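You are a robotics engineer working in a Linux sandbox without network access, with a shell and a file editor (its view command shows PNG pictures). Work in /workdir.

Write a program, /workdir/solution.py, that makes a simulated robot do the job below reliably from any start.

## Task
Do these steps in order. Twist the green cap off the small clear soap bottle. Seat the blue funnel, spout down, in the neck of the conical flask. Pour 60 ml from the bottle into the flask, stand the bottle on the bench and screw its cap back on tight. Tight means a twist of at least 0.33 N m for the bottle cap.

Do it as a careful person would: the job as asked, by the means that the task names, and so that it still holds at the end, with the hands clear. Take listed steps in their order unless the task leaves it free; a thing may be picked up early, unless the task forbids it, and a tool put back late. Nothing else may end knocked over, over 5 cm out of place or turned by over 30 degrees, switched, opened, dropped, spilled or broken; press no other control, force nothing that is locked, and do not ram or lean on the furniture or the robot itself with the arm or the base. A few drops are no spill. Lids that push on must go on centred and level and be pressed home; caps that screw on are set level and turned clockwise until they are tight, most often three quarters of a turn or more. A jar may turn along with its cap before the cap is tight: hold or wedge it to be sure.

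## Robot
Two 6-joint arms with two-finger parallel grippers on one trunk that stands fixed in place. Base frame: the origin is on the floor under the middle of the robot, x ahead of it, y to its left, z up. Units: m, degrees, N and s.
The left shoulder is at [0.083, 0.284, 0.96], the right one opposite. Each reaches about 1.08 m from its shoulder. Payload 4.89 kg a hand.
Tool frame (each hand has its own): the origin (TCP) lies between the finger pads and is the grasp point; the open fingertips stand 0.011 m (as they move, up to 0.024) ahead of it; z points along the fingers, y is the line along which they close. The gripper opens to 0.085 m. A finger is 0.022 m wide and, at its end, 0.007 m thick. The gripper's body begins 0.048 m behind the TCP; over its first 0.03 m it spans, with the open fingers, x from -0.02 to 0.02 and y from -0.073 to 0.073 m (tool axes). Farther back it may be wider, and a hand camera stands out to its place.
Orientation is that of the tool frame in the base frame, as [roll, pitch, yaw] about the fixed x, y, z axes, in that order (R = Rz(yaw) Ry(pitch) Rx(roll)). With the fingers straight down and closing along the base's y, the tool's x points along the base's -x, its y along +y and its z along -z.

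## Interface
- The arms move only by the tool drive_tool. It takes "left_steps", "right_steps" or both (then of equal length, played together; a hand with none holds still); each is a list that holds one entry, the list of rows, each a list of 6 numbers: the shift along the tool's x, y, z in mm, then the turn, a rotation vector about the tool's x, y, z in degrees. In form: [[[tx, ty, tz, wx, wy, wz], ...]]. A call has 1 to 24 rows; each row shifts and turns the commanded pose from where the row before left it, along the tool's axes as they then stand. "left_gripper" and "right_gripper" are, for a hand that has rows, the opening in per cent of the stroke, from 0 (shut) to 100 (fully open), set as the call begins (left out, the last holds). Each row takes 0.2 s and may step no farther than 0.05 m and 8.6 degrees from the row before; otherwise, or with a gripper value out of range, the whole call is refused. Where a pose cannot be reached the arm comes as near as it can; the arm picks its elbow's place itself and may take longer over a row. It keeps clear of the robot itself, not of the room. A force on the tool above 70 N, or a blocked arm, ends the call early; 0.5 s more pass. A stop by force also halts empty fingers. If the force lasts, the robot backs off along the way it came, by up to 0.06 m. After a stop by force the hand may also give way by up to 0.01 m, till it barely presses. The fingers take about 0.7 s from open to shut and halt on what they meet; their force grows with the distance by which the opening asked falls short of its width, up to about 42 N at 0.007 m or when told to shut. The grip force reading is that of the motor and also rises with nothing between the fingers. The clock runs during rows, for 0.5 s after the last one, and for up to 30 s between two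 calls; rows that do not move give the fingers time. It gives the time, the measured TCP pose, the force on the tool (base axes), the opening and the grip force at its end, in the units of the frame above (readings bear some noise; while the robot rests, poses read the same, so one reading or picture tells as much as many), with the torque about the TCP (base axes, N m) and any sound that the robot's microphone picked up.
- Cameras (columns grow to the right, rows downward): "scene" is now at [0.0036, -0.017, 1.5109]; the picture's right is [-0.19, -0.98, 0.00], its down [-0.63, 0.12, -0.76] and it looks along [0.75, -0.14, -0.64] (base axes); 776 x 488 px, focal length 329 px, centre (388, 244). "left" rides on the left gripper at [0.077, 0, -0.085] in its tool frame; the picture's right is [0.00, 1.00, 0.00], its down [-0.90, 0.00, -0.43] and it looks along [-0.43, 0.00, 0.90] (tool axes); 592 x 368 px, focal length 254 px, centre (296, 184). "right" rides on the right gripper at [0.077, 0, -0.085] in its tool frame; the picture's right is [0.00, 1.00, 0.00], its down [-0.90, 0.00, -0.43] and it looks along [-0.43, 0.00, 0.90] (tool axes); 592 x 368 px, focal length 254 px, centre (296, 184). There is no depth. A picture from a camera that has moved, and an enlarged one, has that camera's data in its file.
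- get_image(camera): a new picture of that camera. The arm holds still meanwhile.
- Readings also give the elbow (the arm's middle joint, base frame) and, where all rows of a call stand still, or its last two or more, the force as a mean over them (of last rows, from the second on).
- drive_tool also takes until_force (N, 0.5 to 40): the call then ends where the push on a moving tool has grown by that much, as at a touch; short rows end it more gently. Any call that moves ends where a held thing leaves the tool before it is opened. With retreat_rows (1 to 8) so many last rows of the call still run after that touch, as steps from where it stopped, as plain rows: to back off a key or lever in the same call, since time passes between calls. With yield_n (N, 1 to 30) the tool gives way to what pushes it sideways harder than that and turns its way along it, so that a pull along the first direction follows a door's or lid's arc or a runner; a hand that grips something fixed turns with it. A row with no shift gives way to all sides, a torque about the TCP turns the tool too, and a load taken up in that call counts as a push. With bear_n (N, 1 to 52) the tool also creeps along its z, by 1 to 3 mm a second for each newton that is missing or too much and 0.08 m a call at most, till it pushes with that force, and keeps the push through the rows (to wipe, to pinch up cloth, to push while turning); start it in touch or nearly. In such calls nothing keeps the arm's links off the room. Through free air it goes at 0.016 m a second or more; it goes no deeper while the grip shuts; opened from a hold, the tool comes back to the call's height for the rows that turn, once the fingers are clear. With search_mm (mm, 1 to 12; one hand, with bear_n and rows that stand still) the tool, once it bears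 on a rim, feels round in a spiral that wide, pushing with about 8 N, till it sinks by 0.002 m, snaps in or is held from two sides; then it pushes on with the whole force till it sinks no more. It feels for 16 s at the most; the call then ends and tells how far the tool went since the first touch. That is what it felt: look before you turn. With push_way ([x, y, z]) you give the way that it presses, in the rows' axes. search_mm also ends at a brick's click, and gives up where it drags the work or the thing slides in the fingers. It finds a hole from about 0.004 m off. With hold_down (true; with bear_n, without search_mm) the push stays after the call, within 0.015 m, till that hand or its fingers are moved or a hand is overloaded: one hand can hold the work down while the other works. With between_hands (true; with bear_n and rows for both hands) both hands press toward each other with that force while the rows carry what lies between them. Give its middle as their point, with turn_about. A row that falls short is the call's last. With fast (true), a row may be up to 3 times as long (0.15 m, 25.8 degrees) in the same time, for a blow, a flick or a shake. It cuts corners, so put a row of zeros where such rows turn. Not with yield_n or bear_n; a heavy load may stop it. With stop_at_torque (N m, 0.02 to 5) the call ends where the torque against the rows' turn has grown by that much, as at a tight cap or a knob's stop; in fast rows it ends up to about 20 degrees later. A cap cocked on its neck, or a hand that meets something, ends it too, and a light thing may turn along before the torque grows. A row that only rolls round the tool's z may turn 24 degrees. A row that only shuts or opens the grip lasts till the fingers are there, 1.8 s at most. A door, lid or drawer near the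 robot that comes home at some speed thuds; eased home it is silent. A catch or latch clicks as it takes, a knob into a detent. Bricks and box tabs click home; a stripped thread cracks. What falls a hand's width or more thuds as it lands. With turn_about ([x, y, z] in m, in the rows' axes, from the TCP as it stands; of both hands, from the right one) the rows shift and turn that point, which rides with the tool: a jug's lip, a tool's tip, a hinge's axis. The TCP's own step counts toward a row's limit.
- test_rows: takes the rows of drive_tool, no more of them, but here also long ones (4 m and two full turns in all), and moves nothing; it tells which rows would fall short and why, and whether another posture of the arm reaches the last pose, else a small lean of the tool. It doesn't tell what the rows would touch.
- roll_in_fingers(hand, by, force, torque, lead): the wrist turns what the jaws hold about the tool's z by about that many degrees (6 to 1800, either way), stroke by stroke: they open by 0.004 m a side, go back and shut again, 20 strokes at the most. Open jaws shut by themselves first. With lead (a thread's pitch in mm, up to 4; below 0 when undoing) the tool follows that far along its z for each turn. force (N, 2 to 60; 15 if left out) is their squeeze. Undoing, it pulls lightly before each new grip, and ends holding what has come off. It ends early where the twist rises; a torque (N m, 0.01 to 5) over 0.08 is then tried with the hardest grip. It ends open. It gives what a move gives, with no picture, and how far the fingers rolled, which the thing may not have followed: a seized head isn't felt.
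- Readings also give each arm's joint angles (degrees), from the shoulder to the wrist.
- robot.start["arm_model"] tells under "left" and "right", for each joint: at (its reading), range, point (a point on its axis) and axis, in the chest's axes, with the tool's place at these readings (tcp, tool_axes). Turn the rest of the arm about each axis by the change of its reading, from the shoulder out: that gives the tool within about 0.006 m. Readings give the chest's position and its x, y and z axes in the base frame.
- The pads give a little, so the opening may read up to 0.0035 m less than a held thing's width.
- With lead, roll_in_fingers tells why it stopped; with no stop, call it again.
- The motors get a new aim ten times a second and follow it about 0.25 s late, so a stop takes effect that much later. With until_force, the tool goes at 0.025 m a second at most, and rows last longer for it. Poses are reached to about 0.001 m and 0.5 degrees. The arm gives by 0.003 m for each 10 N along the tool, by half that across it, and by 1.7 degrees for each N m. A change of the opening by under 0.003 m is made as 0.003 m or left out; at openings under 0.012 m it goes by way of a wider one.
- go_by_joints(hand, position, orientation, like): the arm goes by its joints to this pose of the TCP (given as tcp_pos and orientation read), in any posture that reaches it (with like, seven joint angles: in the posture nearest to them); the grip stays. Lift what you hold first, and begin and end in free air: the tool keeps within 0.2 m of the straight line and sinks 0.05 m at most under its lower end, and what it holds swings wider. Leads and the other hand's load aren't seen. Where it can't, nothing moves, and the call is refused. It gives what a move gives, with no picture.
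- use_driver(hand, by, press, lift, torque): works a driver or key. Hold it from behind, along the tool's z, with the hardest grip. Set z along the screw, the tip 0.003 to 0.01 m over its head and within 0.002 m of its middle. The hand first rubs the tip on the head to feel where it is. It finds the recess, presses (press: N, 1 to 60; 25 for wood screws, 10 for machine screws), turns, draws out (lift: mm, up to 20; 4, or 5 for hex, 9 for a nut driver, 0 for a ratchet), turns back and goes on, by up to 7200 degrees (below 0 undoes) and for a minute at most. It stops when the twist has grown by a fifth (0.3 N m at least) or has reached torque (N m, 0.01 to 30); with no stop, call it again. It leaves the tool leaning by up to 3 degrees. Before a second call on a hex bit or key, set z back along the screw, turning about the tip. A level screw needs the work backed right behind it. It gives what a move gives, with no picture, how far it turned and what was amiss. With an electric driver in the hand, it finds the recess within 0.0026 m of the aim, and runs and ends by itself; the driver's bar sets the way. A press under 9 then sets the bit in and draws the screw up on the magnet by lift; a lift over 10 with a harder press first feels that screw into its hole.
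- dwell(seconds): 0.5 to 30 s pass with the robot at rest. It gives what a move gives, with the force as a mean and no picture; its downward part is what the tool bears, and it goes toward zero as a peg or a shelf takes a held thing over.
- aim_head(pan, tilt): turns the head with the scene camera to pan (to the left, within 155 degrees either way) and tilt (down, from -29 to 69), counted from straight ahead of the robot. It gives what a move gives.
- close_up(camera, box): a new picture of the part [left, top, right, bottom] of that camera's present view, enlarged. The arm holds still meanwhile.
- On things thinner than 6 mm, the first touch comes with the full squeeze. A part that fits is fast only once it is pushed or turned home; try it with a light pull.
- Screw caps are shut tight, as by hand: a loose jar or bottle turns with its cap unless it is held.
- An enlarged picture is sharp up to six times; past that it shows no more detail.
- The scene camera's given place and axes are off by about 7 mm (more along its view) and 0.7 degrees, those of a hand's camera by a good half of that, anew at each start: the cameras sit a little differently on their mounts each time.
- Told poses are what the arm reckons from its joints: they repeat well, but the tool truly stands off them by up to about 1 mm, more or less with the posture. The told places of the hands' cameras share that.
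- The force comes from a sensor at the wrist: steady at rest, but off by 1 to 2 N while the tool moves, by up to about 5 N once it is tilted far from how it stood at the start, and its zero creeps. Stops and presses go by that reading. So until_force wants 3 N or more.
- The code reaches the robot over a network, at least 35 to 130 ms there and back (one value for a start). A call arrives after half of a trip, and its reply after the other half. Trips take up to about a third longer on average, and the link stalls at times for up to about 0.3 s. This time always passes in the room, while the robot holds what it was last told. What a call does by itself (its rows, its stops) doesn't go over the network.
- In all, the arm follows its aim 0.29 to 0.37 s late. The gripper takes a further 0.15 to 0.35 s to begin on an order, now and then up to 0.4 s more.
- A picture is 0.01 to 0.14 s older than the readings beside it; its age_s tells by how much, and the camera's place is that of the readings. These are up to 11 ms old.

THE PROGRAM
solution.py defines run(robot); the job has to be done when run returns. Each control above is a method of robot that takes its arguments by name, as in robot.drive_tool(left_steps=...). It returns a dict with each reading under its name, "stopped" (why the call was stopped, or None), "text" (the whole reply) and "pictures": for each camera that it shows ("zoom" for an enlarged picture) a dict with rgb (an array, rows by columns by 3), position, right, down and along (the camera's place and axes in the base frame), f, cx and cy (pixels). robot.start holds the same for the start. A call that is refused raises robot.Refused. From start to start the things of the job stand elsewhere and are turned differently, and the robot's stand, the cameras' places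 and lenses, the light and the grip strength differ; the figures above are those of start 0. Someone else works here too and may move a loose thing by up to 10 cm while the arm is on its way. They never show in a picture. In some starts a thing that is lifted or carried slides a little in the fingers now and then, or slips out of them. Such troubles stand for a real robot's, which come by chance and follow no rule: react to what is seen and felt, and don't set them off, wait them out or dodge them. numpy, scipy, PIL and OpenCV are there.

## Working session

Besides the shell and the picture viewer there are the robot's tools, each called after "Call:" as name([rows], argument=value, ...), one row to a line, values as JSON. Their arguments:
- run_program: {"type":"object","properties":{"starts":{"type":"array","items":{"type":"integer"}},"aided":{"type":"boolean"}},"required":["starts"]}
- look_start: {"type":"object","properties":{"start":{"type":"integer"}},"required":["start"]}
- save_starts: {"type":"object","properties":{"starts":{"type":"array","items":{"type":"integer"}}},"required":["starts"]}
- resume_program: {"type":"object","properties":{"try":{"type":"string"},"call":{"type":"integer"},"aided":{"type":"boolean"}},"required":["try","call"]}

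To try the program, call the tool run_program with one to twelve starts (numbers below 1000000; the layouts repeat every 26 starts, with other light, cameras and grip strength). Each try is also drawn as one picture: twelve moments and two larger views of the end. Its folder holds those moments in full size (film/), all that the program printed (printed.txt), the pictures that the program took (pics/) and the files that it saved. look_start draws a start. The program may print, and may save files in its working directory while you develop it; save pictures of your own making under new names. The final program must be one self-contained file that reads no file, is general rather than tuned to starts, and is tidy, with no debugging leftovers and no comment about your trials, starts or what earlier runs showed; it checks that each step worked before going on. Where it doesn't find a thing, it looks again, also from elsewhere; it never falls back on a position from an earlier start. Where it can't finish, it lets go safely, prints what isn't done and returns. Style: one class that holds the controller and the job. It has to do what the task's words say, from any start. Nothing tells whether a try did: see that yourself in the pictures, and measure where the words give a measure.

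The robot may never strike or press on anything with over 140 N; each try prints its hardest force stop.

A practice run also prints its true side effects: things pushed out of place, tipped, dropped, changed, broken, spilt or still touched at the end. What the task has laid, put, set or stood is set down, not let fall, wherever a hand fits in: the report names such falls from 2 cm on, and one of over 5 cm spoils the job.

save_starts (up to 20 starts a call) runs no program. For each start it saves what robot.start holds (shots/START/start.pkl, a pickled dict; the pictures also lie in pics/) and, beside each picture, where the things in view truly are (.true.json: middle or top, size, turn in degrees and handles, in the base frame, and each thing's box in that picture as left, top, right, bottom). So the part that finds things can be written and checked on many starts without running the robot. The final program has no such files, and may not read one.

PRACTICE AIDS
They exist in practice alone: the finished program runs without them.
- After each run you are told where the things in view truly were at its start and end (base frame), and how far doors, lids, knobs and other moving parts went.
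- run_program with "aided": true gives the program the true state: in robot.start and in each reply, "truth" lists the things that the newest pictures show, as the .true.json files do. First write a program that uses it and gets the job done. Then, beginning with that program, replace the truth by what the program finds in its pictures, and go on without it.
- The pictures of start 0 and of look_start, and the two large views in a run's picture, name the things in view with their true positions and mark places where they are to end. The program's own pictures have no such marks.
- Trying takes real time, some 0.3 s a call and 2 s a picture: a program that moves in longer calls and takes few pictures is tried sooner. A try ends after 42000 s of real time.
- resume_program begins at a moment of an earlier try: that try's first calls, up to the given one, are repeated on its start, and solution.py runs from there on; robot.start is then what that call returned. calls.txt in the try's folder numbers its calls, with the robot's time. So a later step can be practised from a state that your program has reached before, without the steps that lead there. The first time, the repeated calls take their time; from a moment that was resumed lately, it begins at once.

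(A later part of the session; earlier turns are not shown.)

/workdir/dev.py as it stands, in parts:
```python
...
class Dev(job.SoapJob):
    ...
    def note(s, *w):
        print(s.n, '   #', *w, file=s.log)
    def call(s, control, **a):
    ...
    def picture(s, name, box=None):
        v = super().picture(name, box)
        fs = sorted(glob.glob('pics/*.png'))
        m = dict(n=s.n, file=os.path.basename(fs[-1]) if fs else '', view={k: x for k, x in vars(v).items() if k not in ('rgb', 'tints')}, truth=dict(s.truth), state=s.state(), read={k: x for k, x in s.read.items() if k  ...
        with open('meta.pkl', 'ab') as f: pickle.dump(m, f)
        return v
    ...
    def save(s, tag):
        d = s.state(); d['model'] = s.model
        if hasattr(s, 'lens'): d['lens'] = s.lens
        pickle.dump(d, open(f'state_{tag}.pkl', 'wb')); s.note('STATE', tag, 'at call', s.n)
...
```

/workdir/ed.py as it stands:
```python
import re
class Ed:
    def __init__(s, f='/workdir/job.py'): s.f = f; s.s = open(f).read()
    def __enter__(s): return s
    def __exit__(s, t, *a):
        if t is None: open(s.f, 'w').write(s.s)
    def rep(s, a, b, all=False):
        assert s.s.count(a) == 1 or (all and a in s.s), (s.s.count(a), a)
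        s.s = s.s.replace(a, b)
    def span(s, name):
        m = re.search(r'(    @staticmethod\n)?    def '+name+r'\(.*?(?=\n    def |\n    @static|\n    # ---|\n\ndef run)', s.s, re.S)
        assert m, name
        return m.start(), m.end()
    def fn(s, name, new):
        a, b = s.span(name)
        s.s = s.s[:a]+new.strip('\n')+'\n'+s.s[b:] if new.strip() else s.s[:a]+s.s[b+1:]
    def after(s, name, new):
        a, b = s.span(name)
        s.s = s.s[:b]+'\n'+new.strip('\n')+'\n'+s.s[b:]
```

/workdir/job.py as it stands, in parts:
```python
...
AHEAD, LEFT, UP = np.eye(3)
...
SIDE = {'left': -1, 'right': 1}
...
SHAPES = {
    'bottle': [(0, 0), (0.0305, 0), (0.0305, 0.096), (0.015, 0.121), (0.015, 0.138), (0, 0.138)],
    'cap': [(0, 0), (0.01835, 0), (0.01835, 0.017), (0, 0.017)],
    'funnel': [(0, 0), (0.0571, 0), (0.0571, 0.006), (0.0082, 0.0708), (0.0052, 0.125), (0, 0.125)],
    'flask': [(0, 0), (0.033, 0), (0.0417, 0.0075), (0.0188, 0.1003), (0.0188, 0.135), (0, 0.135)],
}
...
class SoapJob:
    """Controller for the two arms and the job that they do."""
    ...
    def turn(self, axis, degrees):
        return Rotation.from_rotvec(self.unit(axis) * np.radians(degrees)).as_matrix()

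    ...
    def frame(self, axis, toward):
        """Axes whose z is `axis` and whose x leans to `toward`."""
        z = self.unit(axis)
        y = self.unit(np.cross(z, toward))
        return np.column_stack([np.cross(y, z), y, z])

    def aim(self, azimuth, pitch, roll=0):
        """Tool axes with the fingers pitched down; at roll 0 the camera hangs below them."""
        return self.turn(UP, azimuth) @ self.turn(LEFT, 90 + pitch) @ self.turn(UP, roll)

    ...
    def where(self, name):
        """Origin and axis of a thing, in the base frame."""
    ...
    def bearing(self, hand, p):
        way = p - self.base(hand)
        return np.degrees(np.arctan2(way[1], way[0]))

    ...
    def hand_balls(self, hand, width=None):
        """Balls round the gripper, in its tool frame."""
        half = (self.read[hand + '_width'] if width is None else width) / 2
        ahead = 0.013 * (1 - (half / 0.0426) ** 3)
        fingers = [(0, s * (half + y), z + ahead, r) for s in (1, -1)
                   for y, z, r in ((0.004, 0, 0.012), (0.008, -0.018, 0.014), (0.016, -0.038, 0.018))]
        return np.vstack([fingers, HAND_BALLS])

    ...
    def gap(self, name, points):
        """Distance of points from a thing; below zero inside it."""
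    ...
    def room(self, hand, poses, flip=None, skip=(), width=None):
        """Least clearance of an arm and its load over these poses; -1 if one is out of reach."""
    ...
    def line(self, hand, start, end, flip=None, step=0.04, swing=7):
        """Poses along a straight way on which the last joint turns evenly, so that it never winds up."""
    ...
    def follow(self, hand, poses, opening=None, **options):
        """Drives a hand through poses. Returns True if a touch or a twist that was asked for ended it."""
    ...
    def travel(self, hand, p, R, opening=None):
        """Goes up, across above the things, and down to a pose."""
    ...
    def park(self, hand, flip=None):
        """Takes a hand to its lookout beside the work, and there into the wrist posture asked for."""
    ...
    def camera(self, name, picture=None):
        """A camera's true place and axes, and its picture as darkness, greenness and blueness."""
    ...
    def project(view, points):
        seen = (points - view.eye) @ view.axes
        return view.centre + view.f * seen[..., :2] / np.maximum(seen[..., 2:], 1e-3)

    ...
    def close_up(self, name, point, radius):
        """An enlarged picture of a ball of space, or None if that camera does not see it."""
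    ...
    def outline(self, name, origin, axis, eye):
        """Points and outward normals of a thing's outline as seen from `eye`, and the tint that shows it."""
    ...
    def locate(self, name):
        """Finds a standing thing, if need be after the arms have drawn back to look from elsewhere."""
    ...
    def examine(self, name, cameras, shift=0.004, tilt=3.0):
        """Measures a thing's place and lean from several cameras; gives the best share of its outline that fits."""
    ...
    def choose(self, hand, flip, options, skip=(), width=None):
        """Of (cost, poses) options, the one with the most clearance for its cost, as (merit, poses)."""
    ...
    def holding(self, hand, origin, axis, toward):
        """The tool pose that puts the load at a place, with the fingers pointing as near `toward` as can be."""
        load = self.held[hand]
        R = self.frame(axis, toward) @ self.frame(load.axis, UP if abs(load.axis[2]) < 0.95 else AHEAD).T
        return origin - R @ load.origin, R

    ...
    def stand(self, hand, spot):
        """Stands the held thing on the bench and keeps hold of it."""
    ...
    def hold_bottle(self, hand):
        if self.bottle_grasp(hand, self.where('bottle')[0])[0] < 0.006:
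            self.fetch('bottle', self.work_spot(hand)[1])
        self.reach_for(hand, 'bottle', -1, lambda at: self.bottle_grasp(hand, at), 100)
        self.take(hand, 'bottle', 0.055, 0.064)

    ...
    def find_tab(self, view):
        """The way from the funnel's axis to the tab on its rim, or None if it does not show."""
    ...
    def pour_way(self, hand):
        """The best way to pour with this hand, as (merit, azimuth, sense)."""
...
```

View /workdir/tmp/m.png

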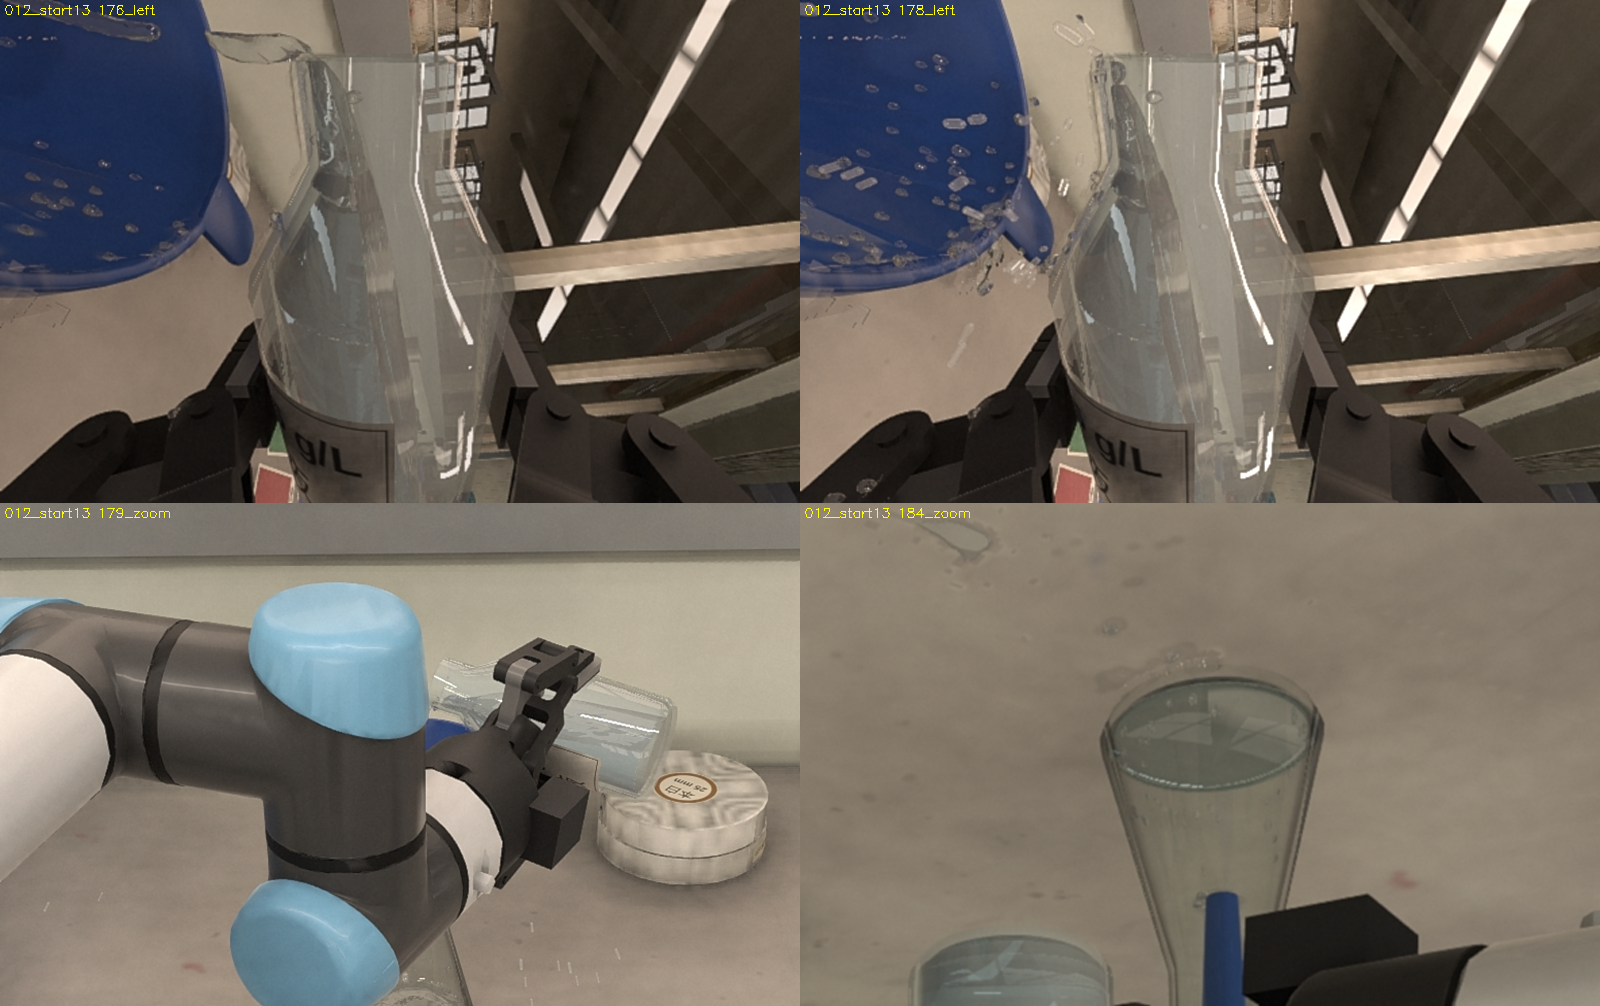

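```bash
cd /workdir; cat > vz.py <<'E'
import sys, pickle, glob, os, warnings; warnings.simplefilter('ignore')
sys.path.insert(0, '/workdir')
from job import *
np.set_printoptions(suppress=True, precision=4, linewidth=200)
class Robot:
    class Refused(Exception): pass
    start = pickle.load(open('/workdir/shots/0/start.pkl', 'rb'))
def metas(run):
    out = []
    with open(f'/workdir/runs/{run}/meta.pkl', 'rb') as f:
        while True:
            try: out.append(pickle.load(f))
            except EOFError: return out
def load(run, m):
    if not isinstance(m, dict): m = next(x for x in metas(run) if x['file'].startswith('%03d' % m))
    j = SoapJob(Robot()); j.__dict__.update({k: v for k, v in m['state'].items()}); j.read = m['read']
    rgb = cv2.imread(f"/workdir/runs/{run}/pics/{m['file']}")[:, :, ::-1].copy()
    v = SimpleNamespace(**m['view']); v.rgb = rgb
    pic = dict(right=[1,0,0], down=[0,1,0], along=[0,0,1], position=[0,0,0], f=1, cx=0, cy=0, rgb=rgb)
    v.tints = j.camera('scene', pic).tints
    return j, v, m
def draw(v, *sets, scale=2, gain=1.0):
    im = v.rgb[:, :, ::-1].astype(np.float32)
    if gain != 1: im = np.clip((im-np.median(im))*gain+128, 0, 255)
    im = cv2.resize(im.astype(np.uint8), None, fx=scale, fy=scale, interpolation=cv2.INTER_CUBIC)
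    for pts, col in zip(sets, [(0, 0, 255), (0, 255, 255), (0, 255, 0), (255, 0, 255), (255, 128, 0)]*3):
        for u in SoapJob.project(v, np.array(pts))*scale:
            if np.all(np.abs(u) < 1e4): cv2.circle(im, tuple(np.round((u-0.5)*16).astype(int)), 16, col, -1, cv2.LINE_AA, 4)
    return im
def circle(j, o, a, h, r, n=48):
    x, y, z = j.frame(a, LEFT+0.3*AHEAD).T; t = np.linspace(0, 2*np.pi, n, endpoint=False)[:, None]
    return o+h*z+r*(np.cos(t)*x+np.sin(t)*y)
def grid(ims, cols, out='/workdir/tmp/m.png', W=None):
    W = W or ims[0].shape[1]; ims = [cv2.resize(i, (W, int(W*0.625)), interpolation=cv2.INTER_AREA) for i in ims]
    while len(ims) % cols: ims.append(np.zeros_like(ims[0]))
    cv2.imwrite(out, np.vstack([np.hstack(ims[i:i+cols]) for i in range(0, len(ims), cols)]))
E
cat > tmp/t.py <<'E'
from vz import *
run='012_start13'; ims=[]
for n,h in ((135,0.060),(183,0.047)):
    j,v,m=load(run,n); o,a=j.where('bottle'); print(o,a,v.eye-o)
    ims.append(draw(v,circle(j,o,a,h,0.028),j.outline('bottle',o,a,v.eye)[0],gain=2.5))
j,v,m=load(run,134); o,a=j.where('bottle'); ims.append(draw(v,j.outline('bottle',o,a,v.eye)[0],gain=2.5))
j,v,m=load(run,184); o,a=j.where('flask'); ims.append(draw(v,j.outline('flask',o,a,v.eye)[0],circle(j,o,a,0.012,0.038),gain=2.5))
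grid(ims,2,W=900)
E
PYTHONPATH=. python3 tmp/t.py
```

```text
Traceback (most recent call last):
  File "/workdir/tmp/t.py", line 1, in <module>
    from vz import *
  File "/workdir/vz.py", line 3, in <module>
    from job import *
  File "/workdir/job.py", line 5, in <module>
    import cv2
ModuleNotFoundError: No module named 'cv2'
```

View /workdir/tmp/m.png

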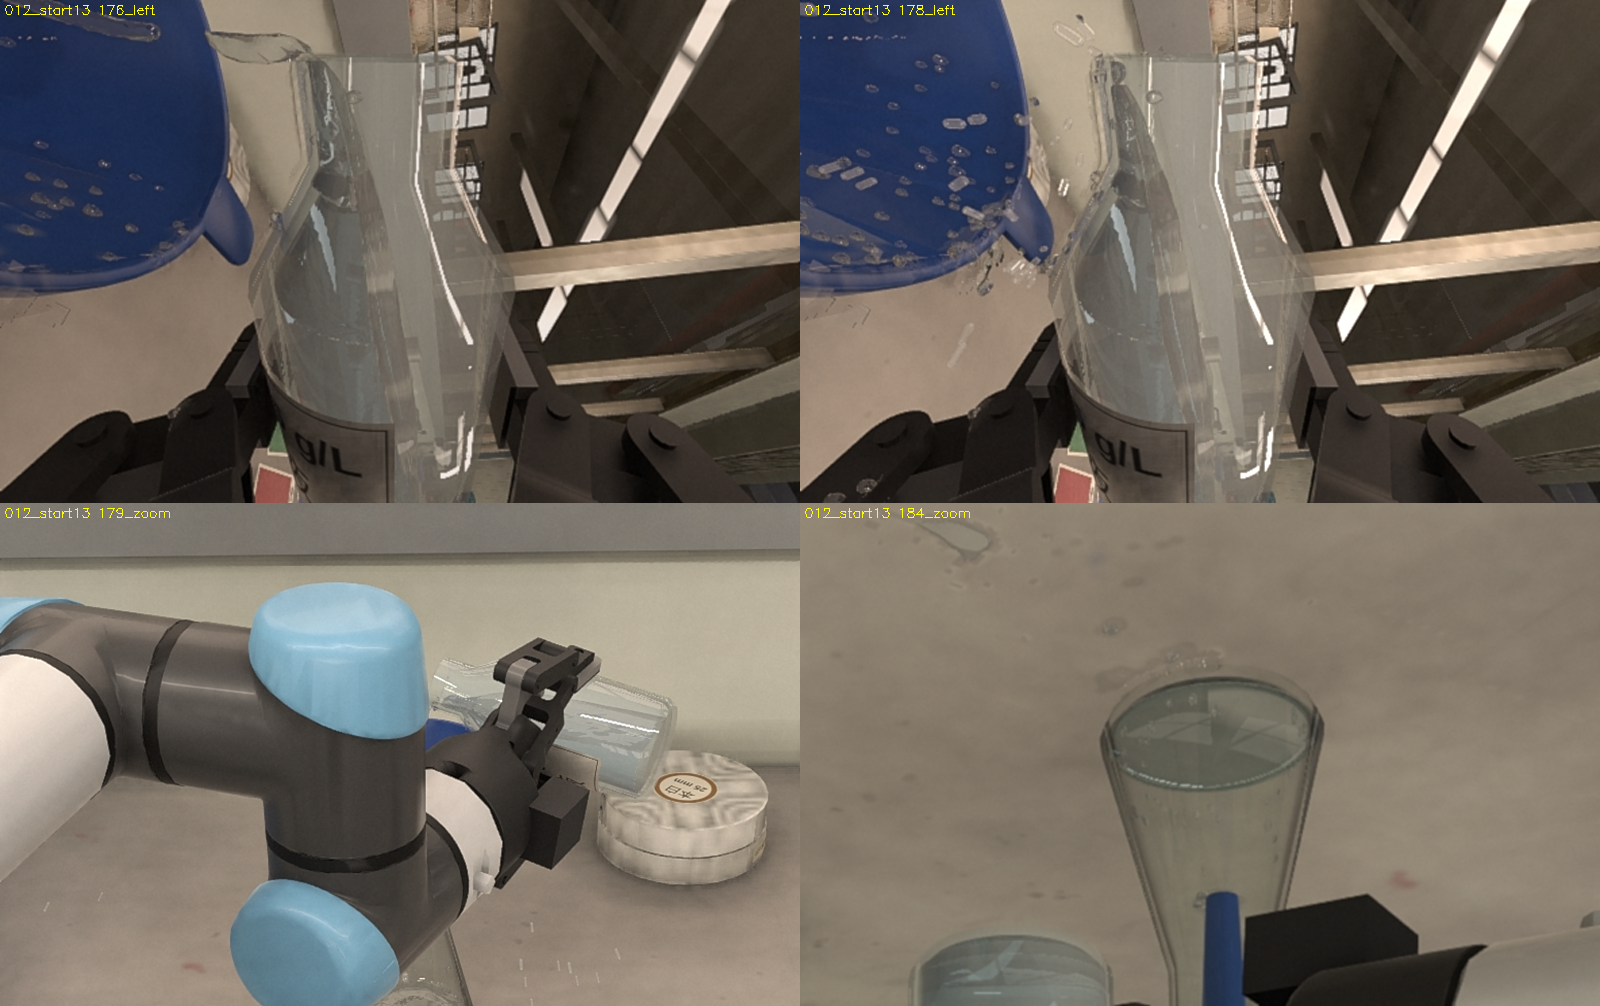

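```bash
cd /workdir; cp tmp/t.py t.py; python3 t.py
```

```text
[0.6974 0.0332 0.8   ] [-0.  0.  1.] [-0.0612  0.0325  0.1397]
[ 0.9325 -0.114   0.948 ] [ 0.0003 -0.0041  1.    ] [-0.0649  0.0238  0.1398]
```

View /workdir/tmp/m.png

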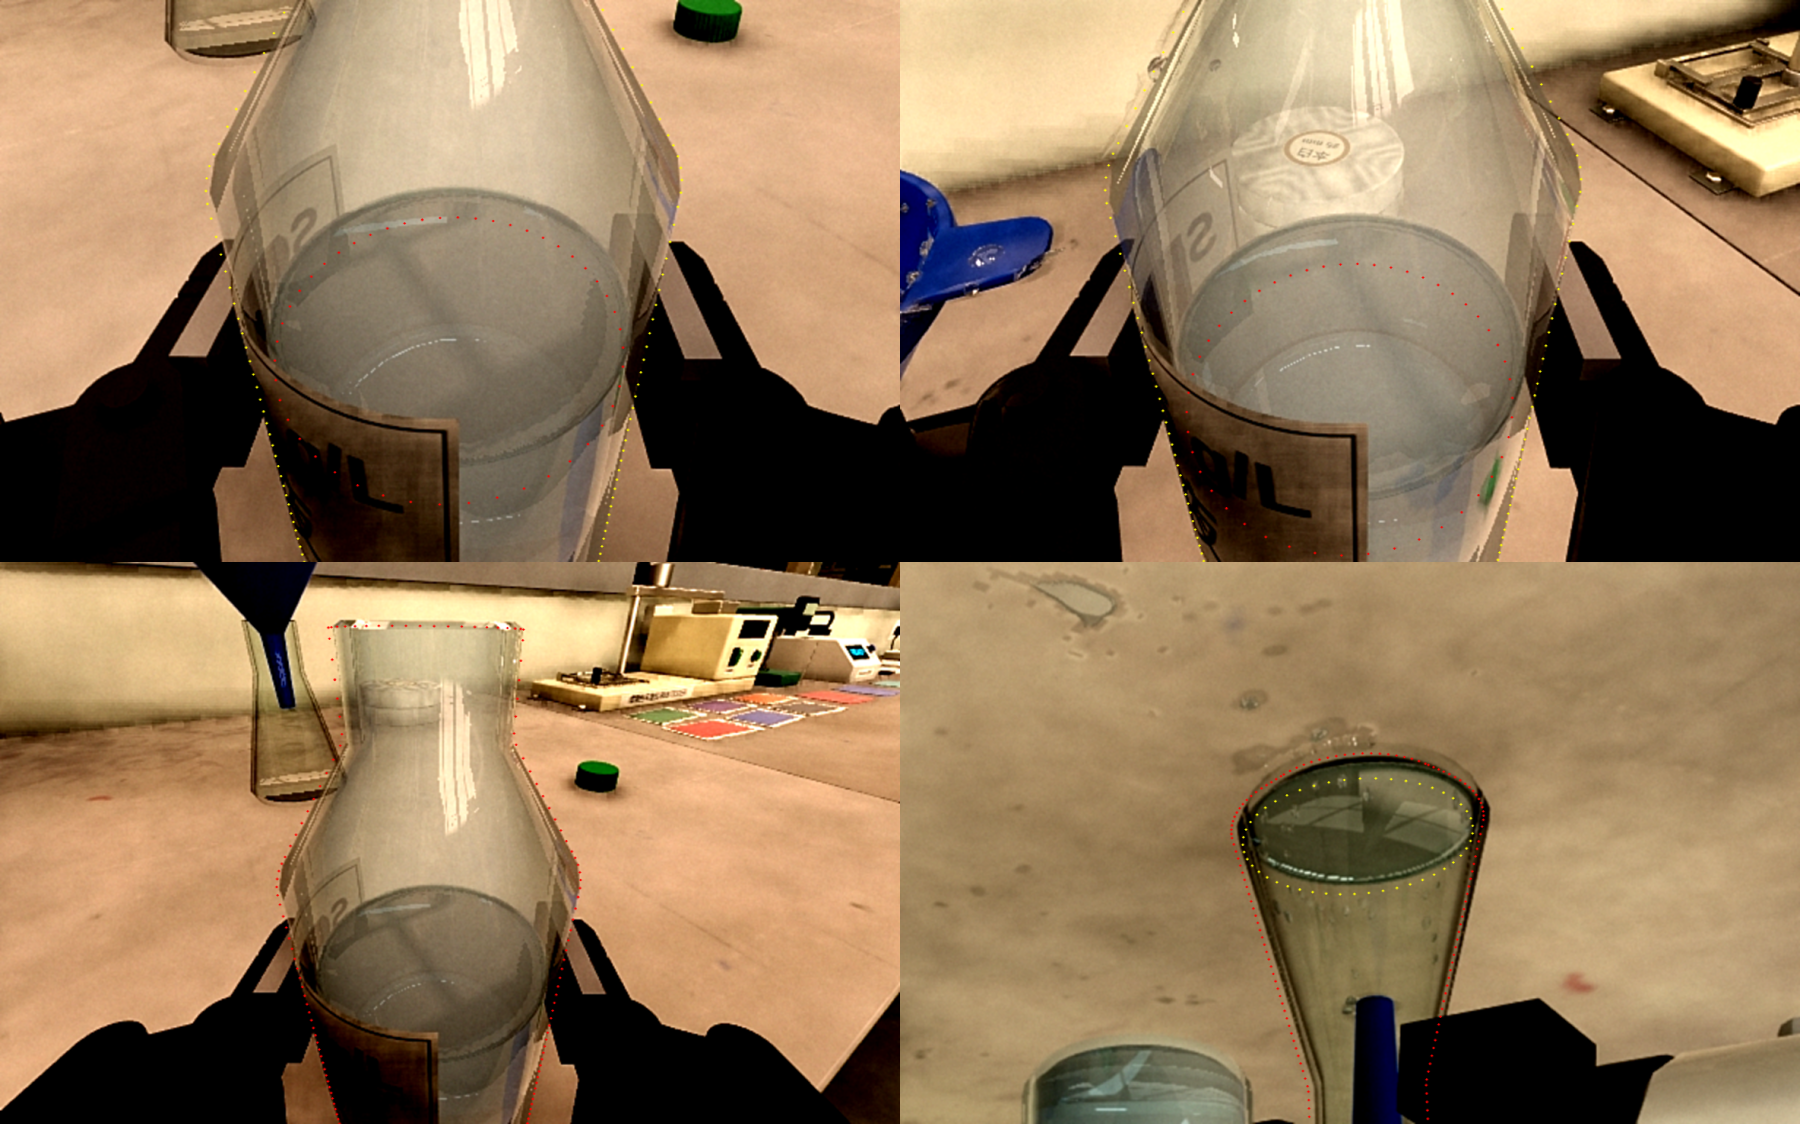

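```bash
cd /workdir; ls -l --time-style=full-iso runs/012_start13/pics/*.png | awk '{print substr($7,1,8), $9}' | sed 's/runs.*pics.//' | tr '\n' ' '; cat > t.py <<'E'
from vz import *
import viz
run='012_start13'; ims=[]
# rectified side view of the bottle in the plane through its axis
def side(v,o,a,z0,z1,half,res):
    x,y,z=SoapJob.frame(j,a,v.eye-o).T
    A=np.arange(-half,half,res); Z=np.arange(z1,z0,-res)
    P=o+A[None,:,None]*y+Z[:,None,None]*z
    uv=(j.project(v,P)-0.5).astype(np.float32)
    im=cv2.remap(v.rgb[:,:,::-1].copy(),uv[...,0],uv[...,1],cv2.INTER_CUBIC).astype(np.float32)
    im=np.clip((im-np.median(im))*3+128,0,255).astype(np.uint8)
    for k in range(int(-half*200),int(half*200)+1):
        c=int(round((k/200+half)/res)); cv2.line(im,(c,0),(c,8),(0,0,255)); cv2.putText(im,str(k*5),(c-8,20),0,0.35,(0,0,255))
    for k in range(0,30):
        r=int(round((z1-k/200)/res)); cv2.line(im,(0,r),(8,r),(0,0,255)); cv2.putText(im,str(k*5),(10,r+3),0,0.35,(0,0,255))
    return im
for n in (123,126,128):
    j,v,m=load(run,n); o,a=j.where('bottle'); print(v.eye-o, v.f)
    ims.append(side(v,o,a,-0.02,0.15,0.045,0.00018))
cv2.imwrite('tmp/m.png',np.hstack(ims))
E
python3 t.py
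```

```text
00:00:00 116_zoom.png 00:00:00 122_scene.png 00:00:00 123_zoom.png 00:00:00 126_zoom.png 00:00:00 128_zoom.png 00:00:00 131_zoom.png 00:00:00 134_left.png 00:00:00 135_zoom.png 00:00:00 136_zoom.png 00:00:00 138_left.png 00:00:00 139_zoom.png 00:00:00 140_zoom.png 00:00:00 143_left.png 00:00:00 145_left.png 00:00:00 146_zoom.png 00:00:00 149_left.png 00:00:00 150_zoom.png 00:00:00 151_zoom.png 00:00:00 154_left.png 00:00:00 156_left.png 00:00:00 157_zoom.png 00:00:00 160_left.png 00:00:00 161_zoom.png 00:00:00 162_zoom.png 00:00:00 165_left.png 00:00:00 167_left.png 00:00:00 168_zoom.png 00:00:00 171_left.png 00:00:00 172_zoom.png 00:00:00 173_zoom.png 00:00:00 176_left.png 00:00:00 178_left.png 00:00:00 179_zoom.png 00:00:00 182_left.png 00:00:00 183_zoom.png 00:00:00 184_zoom.png [-0.2391  0.3861  0.3966] 880.0
[-0.122   0.0686  0.2825] 442.1
[-0.1202  0.0689  0.1462] 345.0
```

View /workdir/tmp/m.png

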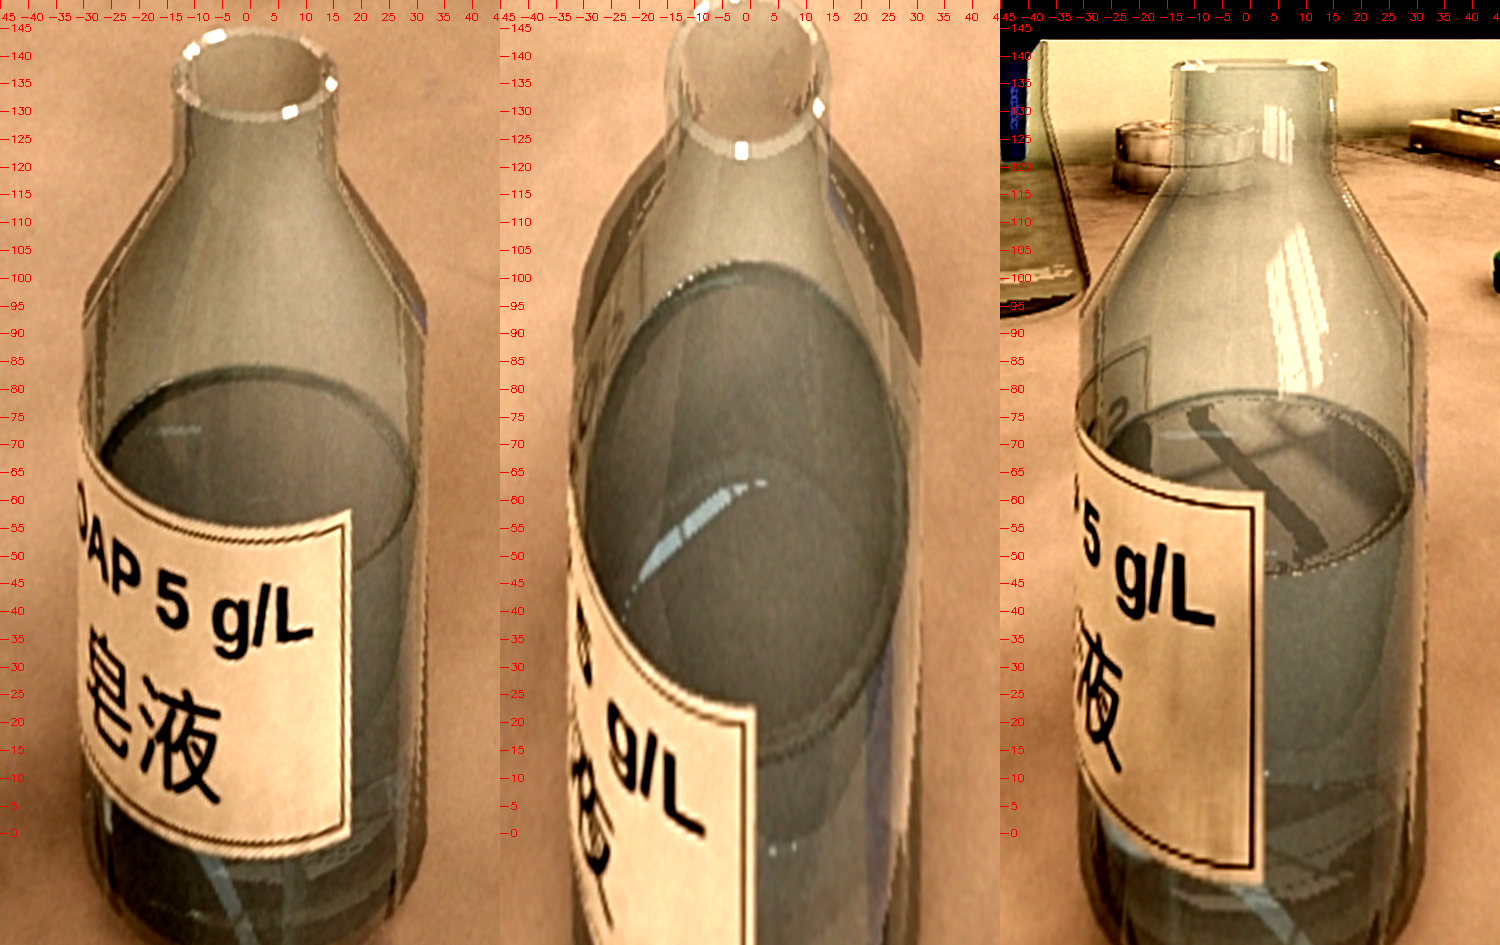

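```bash
cd /workdir; python3 - <<'E'
from ed import Ed
with Ed() as e:
    e.fn('pour_pose', '''
    def pour_pose(self, hand, azimuth, sense, tilt):
        """The tool pose that tips the bottle sideways by `tilt`. Its lip is then past the funnel's middle,
        so that what runs back along the neck still drips into the funnel."""
        way = self.level(azimuth + 90 * sense)
        tip = self.turn(np.cross(UP, way), tilt)
        steep = np.radians(np.clip(tilt, 45, 100))
        rise = 0.033 * np.sin(steep) + 0.085 * np.cos(steep)
        lip = self.where('funnel')[0] + rise * UP + np.interp(tilt, (0, 30, 55), (-0.12, -0.05, 0.01)) * way
        return self.holding(hand, lip - tip @ (0.138 * UP + 0.0145 * way), tip @ UP, self.level(azimuth))
''')
E
cat > t.py <<'E'
from vz import *
j,v,m=load('012_start13',139)
az,se=-23.88,1
for t in range(0,106,5):
    p,R=j.pour_pose('left',az,se,t); L=j.held['left']; o,a=p+R@L.origin,R@L.axis
    r,h=np.array(SHAPES['bottle'][1:-1]).T; H=np.linspace(0,.138,70)
    skin=np.vstack([circle(j,o,a,x,np.interp(x,h,r)) for x in H]); b=j.hand_balls('left'); c=p+b[:,:3]@R.T
    rim=j.where('funnel')[0]
    def g(P): return np.hypot(np.maximum(norm((P-rim)[:,:2],axis=1)-0.077,0),P[:,2]-rim[2])
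    print(t, 'skin %.3f hand %.3f | tab skin %.3f hand %.3f'%(j.gap('funnel',skin).min(), (j.gap('funnel',c)-b[:,3]).min(), g(skin).min(), (g(c)-b[:,3]).min()))
g=np.mgrid[-29:29:0.5,-29:29:0.5,2:138:0.5].reshape(3,-1).T+0.25
ins=g[norm(g[:,:2],axis=1)<np.interp(g[:,2],[0,95,119,138],[28.3,28.3,12.3,12.3])]
for t in range(70,98,2):
    c,s=np.cos(np.radians(t)),np.sin(np.radians(t)); print(t, round(((ins[:,2]-138)*c-(ins[:,0]-12.3)*s<0).sum()/8000,1),end='; ')
E
python3 t.py
cat > solution.py <<'E'
import sys; sys.path.insert(0, '/workdir')
from dev import *
def run(robot):
    d = Dev(robot, '/workdir/runs/012_start13/state_ready.pkl')
    try:
        az, se = -23.88, 1
        fl = d.where('flask')[0]
        d.note('LOOKOUT'); d.close_up('right', fl+0.03*UP, 0.06)
        R = d.aim(50, 35); p = fl-0.15*d.level(50)+0.05*UP
        d.note('room', d.room('right', [(p, R)]))
        P = lambda t: d.pour_pose('left', az, se, t)
        def level(tag):
            o, a = d.where('bottle')
            d.note('LEVEL', tag)
            d.picture('left'); d.close_up('left', o+0.05*a, 0.04)
            d.close_up('right', fl+0.03*UP, 0.06)
        d.travel('left', *P(0))
        level('start')
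        for top, hold in ((84, 5), (86, 5), (86, 10), (89, 5), (90, 10), (92, 10)):
            d.follow('left', [P(t) for t in np.linspace(0, top-15, 14)[1:]])
            d.follow('left', [P(t) for t in [*np.linspace(top-15, top, 9)[1:], *[top]*hold, top-5, top-11, top-17]])
            d.picture('left')
            d.follow('left', [P(t) for t in np.linspace(top-17, 0, 14)[1:]])
            d.call('dwell', seconds=1)
            level((top, hold))
        d.close_up('scene', fl, 0.2); d.close_up('right', fl, 0.2)
        d.stand('left', np.array([0.72, 0.1, 0.8])); d.save('poured')
        for azi, pitch, dist, z in ((30, 35, 0.12, 0.06), (10, 30, 0.09, 0.07)):
            d.travel('right', fl-dist*d.level(azi)+z*UP, d.aim(azi, pitch))
            d.picture('right'); d.close_up('right', fl+0.015*UP, 0.045)
    except Exception as e:
        print('FAILED', repr(e)); d.note(traceback.format_exc()); d.save('failed')
E
```

```text
0 skin 0.047 hand 0.019 | tab skin 0.027 hand -0.000
5 skin 0.042 hand 0.014 | tab skin 0.022 hand -0.006
10 skin 0.038 hand 0.009 | tab skin 0.018 hand -0.010
15 skin 0.033 hand 0.005 | tab skin 0.013 hand -0.015
20 skin 0.028 hand 0.000 | tab skin 0.009 hand -0.017
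25 skin 0.024 hand -0.004 | tab skin 0.005 hand -0.017
30 skin 0.020 hand -0.008 | tab skin 0.002 hand -0.019
35 skin 0.017 hand -0.011 | tab skin 0.001 hand -0.021
40 skin 0.014 hand -0.012 | tab skin 0.000 hand -0.020
45 skin 0.013 hand -0.010 | tab skin 0.000 hand -0.018
50 skin 0.011 hand -0.011 | tab skin 0.000 hand -0.019
55 skin 0.008 hand -0.013 | tab skin 0.000 hand -0.020
60 skin 0.013 hand -0.012 | tab skin 0.002 hand -0.021
65 skin 0.016 hand -0.012 | tab skin 0.007 hand -0.022
70 skin 0.018 hand -0.013 | tab skin 0.011 hand -0.023
75 skin 0.020 hand -0.011 | tab skin 0.014 hand -0.022
80 skin 0.020 hand -0.009 | tab skin 0.015 hand -0.019
85 skin 0.019 hand -0.006 | tab skin 0.017 hand -0.016
90 skin 0.018 hand -0.003 | tab skin 0.017 hand -0.017
95 skin 0.014 hand -0.001 | tab skin 0.013 hand -0.018
100 skin 0.010 hand 0.001 | tab skin 0.009 hand -0.018
105 skin 0.014 hand 0.003 | tab skin 0.013 hand -0.011
70 219.7; 72 208.9; 74 195.3; 76 179.5; 78 162.7; 80 145.3; 82 127.5; 84 109.9; 86 92.4; 88 75.6; 90 58.3; 92 44.3; 94 30.6; 96 18.9; 
```

```bash
cd /workdir; python3 - <<'E'
from ed import Ed
with Ed() as e:
    e.fn('pour_pose', '''
    def pour_pose(self, hand, azimuth, sense, tilt):
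        """The tool pose that tips the bottle sideways by `tilt`. Its lip is then past the funnel's middle,
        so that what runs back along the neck still drips into the funnel."""
        way = self.level(azimuth + 90 * sense)
        tip = self.turn(np.cross(UP, way), tilt)
        steep = np.radians(np.clip(tilt, 45, 100))
        lip = self.where('funnel')[0] + (0.027 * np.sin(steep) + 0.09 * np.cos(steep)) * UP - 0.01 * self.level(azimuth)
        lip = lip + np.interp(tilt, (0, 40, 68), (-0.13, -0.05, 0.007)) * way
        return self.holding(hand, lip - tip @ (0.138 * UP + 0.0145 * way), tip @ UP, self.level(azimuth))
''')
    e.rep("BODY_GRIP = 0.06", "BODY_GRIP = 0.048")
    e.rep("self.aim(self.bearing(hand, p) + swing, 5, 180)", "self.aim(self.bearing(hand, p) + swing, 6, 180)")
    e.rep("gaps = [over_bench + np.where(arms[:, 3] < 0.015, 0.03, 0.015)]", "gaps = [over_bench + np.where(arms[:, 3] < 0.015, 0.03, 0.02)]")
    e.rep('''        if 'arm' not in skip:''', '''        if self.seated and self.tab is not None and 'funnel' not in skip:
            gaps.append(norm(centres - self.where('funnel')[0] - 0.066 * self.tab, axis=1) - radii - 0.013)
        if 'arm' not in skip:''')
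    e.rep('''poses = [self.pour_pose(hand, bearing + swing, sense, tilt) for tilt in (0, 25, 50, 75, 90, 108)]
                merit = self.choose(hand, -1, [(0.0001 * abs(swing), poses)], ('funnel', 'arm'), 0.06)[0]''', '''poses = [self.pour_pose(hand, bearing + swing, sense, tilt) for tilt in (0, 20, 40, 55, 68, 80, 92, 104)]
                merit = self.choose(hand, -1, [(0.00005 * abs(swing), poses)], ('arm',), 0.06)[0]''')
    e.rep("'bottle': [(0, 0), (0.0305, 0), (0.0305, 0.096), (0.015, 0.121), (0.015, 0.138), (0, 0.138)]", "'bottle': [(0, 0), (0.0303, 0), (0.0303, 0.0955), (0.0145, 0.12), (0.0145, 0.138), (0, 0.138)]")
E
cat > t.py <<'E'
from vz import *
j,v,m=load('012_start13',139)
az,se=-23.88,1
L=j.held['left']; L.origin=L.origin+0.012*L.axis
for t in range(0,106,7):
    p,R=j.pour_pose('left',az,se,t); o,a=p+R@L.origin,R@L.axis
    r,h=np.array(SHAPES['bottle'][1:-1]).T; H=np.linspace(0,.138,70)
    skin=np.vstack([circle(j,o,a,x,np.interp(x,h,r)) for x in H]); b=j.hand_balls('left'); c=p+b[:,:3]@R.T
    rim=j.where('funnel')[0]
    def g(P): return np.hypot(np.maximum(norm((P-rim)[:,:2],axis=1)-0.077,0),P[:,2]-rim[2])
    print(t, 'skin %.3f hand %.3f | tab skin %.3f hand %.3f'%(j.gap('funnel',skin).min(), (j.gap('funnel',c)-b[:,3]).min(), g(skin).min(), (g(c)-b[:,3]).min()))
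print(j.pour_way('left'))
E
python3 t.py
python3 - <<'E'
s=open('/workdir/solution.py').read()
a=s.index("    d = Dev("); b=s.index("        P = lambda")
s=s[:a]+'''    d = Dev(robot, '/workdir/runs/011_start13/state_seat_funnel.pkl')
    try:
        for h in SIDE: d.park(h)
        d.picture('scene')
        d.examine('funnel', ['left', 'right', 'scene'])
        d.tab = d.find_tab(d.close_up('scene', d.where('funnel')[0], 0.09))
        d.locate('bottle')
        d.hold_bottle('left')
        m, az, se = d.pour_way('left'); d.note(m, az, se)
        fl = d.where('flask')[0]
'''+s[b:]
s=s.replace("        level('start')\n","        level('start'); d.save('ready')\n").replace("((84, 5), (86, 5), (86, 10), (89, 5), (90, 10), (92, 10))","((84, 8), (86, 8), (86, 12), (90, 5), (90, 10), (93, 10))")
open('/workdir/solution.py','w').write(s)
E
```

```text
0 skin 0.058 hand 0.031 | tab skin 0.038 hand 0.011
7 skin 0.053 hand 0.028 | tab skin 0.033 hand 0.009
14 skin 0.048 hand 0.025 | tab skin 0.029 hand 0.007
21 skin 0.043 hand 0.023 | tab skin 0.025 hand 0.005
28 skin 0.039 hand 0.021 | tab skin 0.021 hand 0.003
35 skin 0.035 hand 0.018 | tab skin 0.018 hand -0.000
42 skin 0.032 hand 0.015 | tab skin 0.017 hand -0.004
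49 skin 0.028 hand 0.011 | tab skin 0.015 hand -0.008
56 skin 0.023 hand 0.007 | tab skin 0.011 hand -0.012
63 skin 0.019 hand 0.002 | tab skin 0.009 hand -0.015
70 skin 0.016 hand 0.000 | tab skin 0.008 hand -0.014
77 skin 0.016 hand 0.006 | tab skin 0.011 hand -0.012
84 skin 0.015 hand 0.011 | tab skin 0.012 hand -0.008
91 skin 0.011 hand 0.014 | tab skin 0.010 hand -0.005
98 skin 0.005 hand 0.016 | tab skin 0.005 hand -0.003
105 skin 0.007 hand 0.019 | tab skin 0.007 hand -0.000
(-1, None, None)
```

```bash
cd /workdir; python3 - <<'E'
from ed import Ed
with Ed() as e:
    e.rep("np.clip(tilt, 45, 100)", "np.clip(tilt, 45, 92)")
    e.rep("np.interp(tilt, (0, 40, 68), (-0.13, -0.05, 0.007))", "np.interp(tilt, (0, 40, 82), (-0.13, -0.06, 0.007))")
E
python3 t.py | tail -10
```

```text
49 skin 0.038 hand 0.024 | tab skin 0.024 hand 0.004
56 skin 0.033 hand 0.023 | tab skin 0.021 hand 0.003
63 skin 0.028 hand 0.020 | tab skin 0.018 hand 0.001
70 skin 0.023 hand 0.017 | tab skin 0.015 hand -0.002
77 skin 0.018 hand 0.013 | tab skin 0.013 hand -0.006
84 skin 0.015 hand 0.011 | tab skin 0.012 hand -0.008
91 skin 0.011 hand 0.014 | tab skin 0.010 hand -0.005
98 skin 0.015 hand 0.018 | tab skin 0.014 hand -0.001
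105 skin 0.020 hand 0.023 | tab skin 0.020 hand 0.006
(np.float64(0.00621400821110985), np.float64(-23.883535124162858), 1)
```

Call:
resume_program(try="011_start13", call=95, aided=true)

```text
start 13: the program ran to its end; ended at 296 s after 85 calls; force stops 0; side effects: soap bottle is still touched; picture: runs/013_start13/film.png
truly, at the start (base frame, m): soap bottle middle [0.698, 0.033, 0.869], turned 173.0 degrees; funnel middle [0.723, -0.173, 0.862], turned 97.0 degrees; conical flask middle [0.99, 0.011, 0.867], turned -180.0 degrees; bottle cap middle [0.698, 0.033, 0.932], turned 173.0 degrees
truly, at the end (base frame, m): soap bottle middle [0.718, 0.102, 0.872], turned -170.0 degrees; funnel middle [0.989, 0.001, 0.937], turned -95.0 degrees; conical flask middle [0.99, 0.011, 0.867], turned -180.0 degrees; webbing roll middle [1.22, -0.199, 0.837], turned 51.0 degrees; webbing roll middle [1.223, -0.199, 0.812], turned -24.0 degrees
truly, parts that move: heat press tester power switch turns from -7 (shut) to 7 (open) degrees: -7 at the start, -7 to -7 on the way, -7 at the end; heat press tester start button slides from 0 (shut) to 4 (open) mm: -0 at the start, -0 to -0 on the way, -0 at the end; heat press tester heat dial turns from 0 (shut) to 160 (open) degrees: 0 at the start, 0 to 0 on the way, 0 at the end
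```

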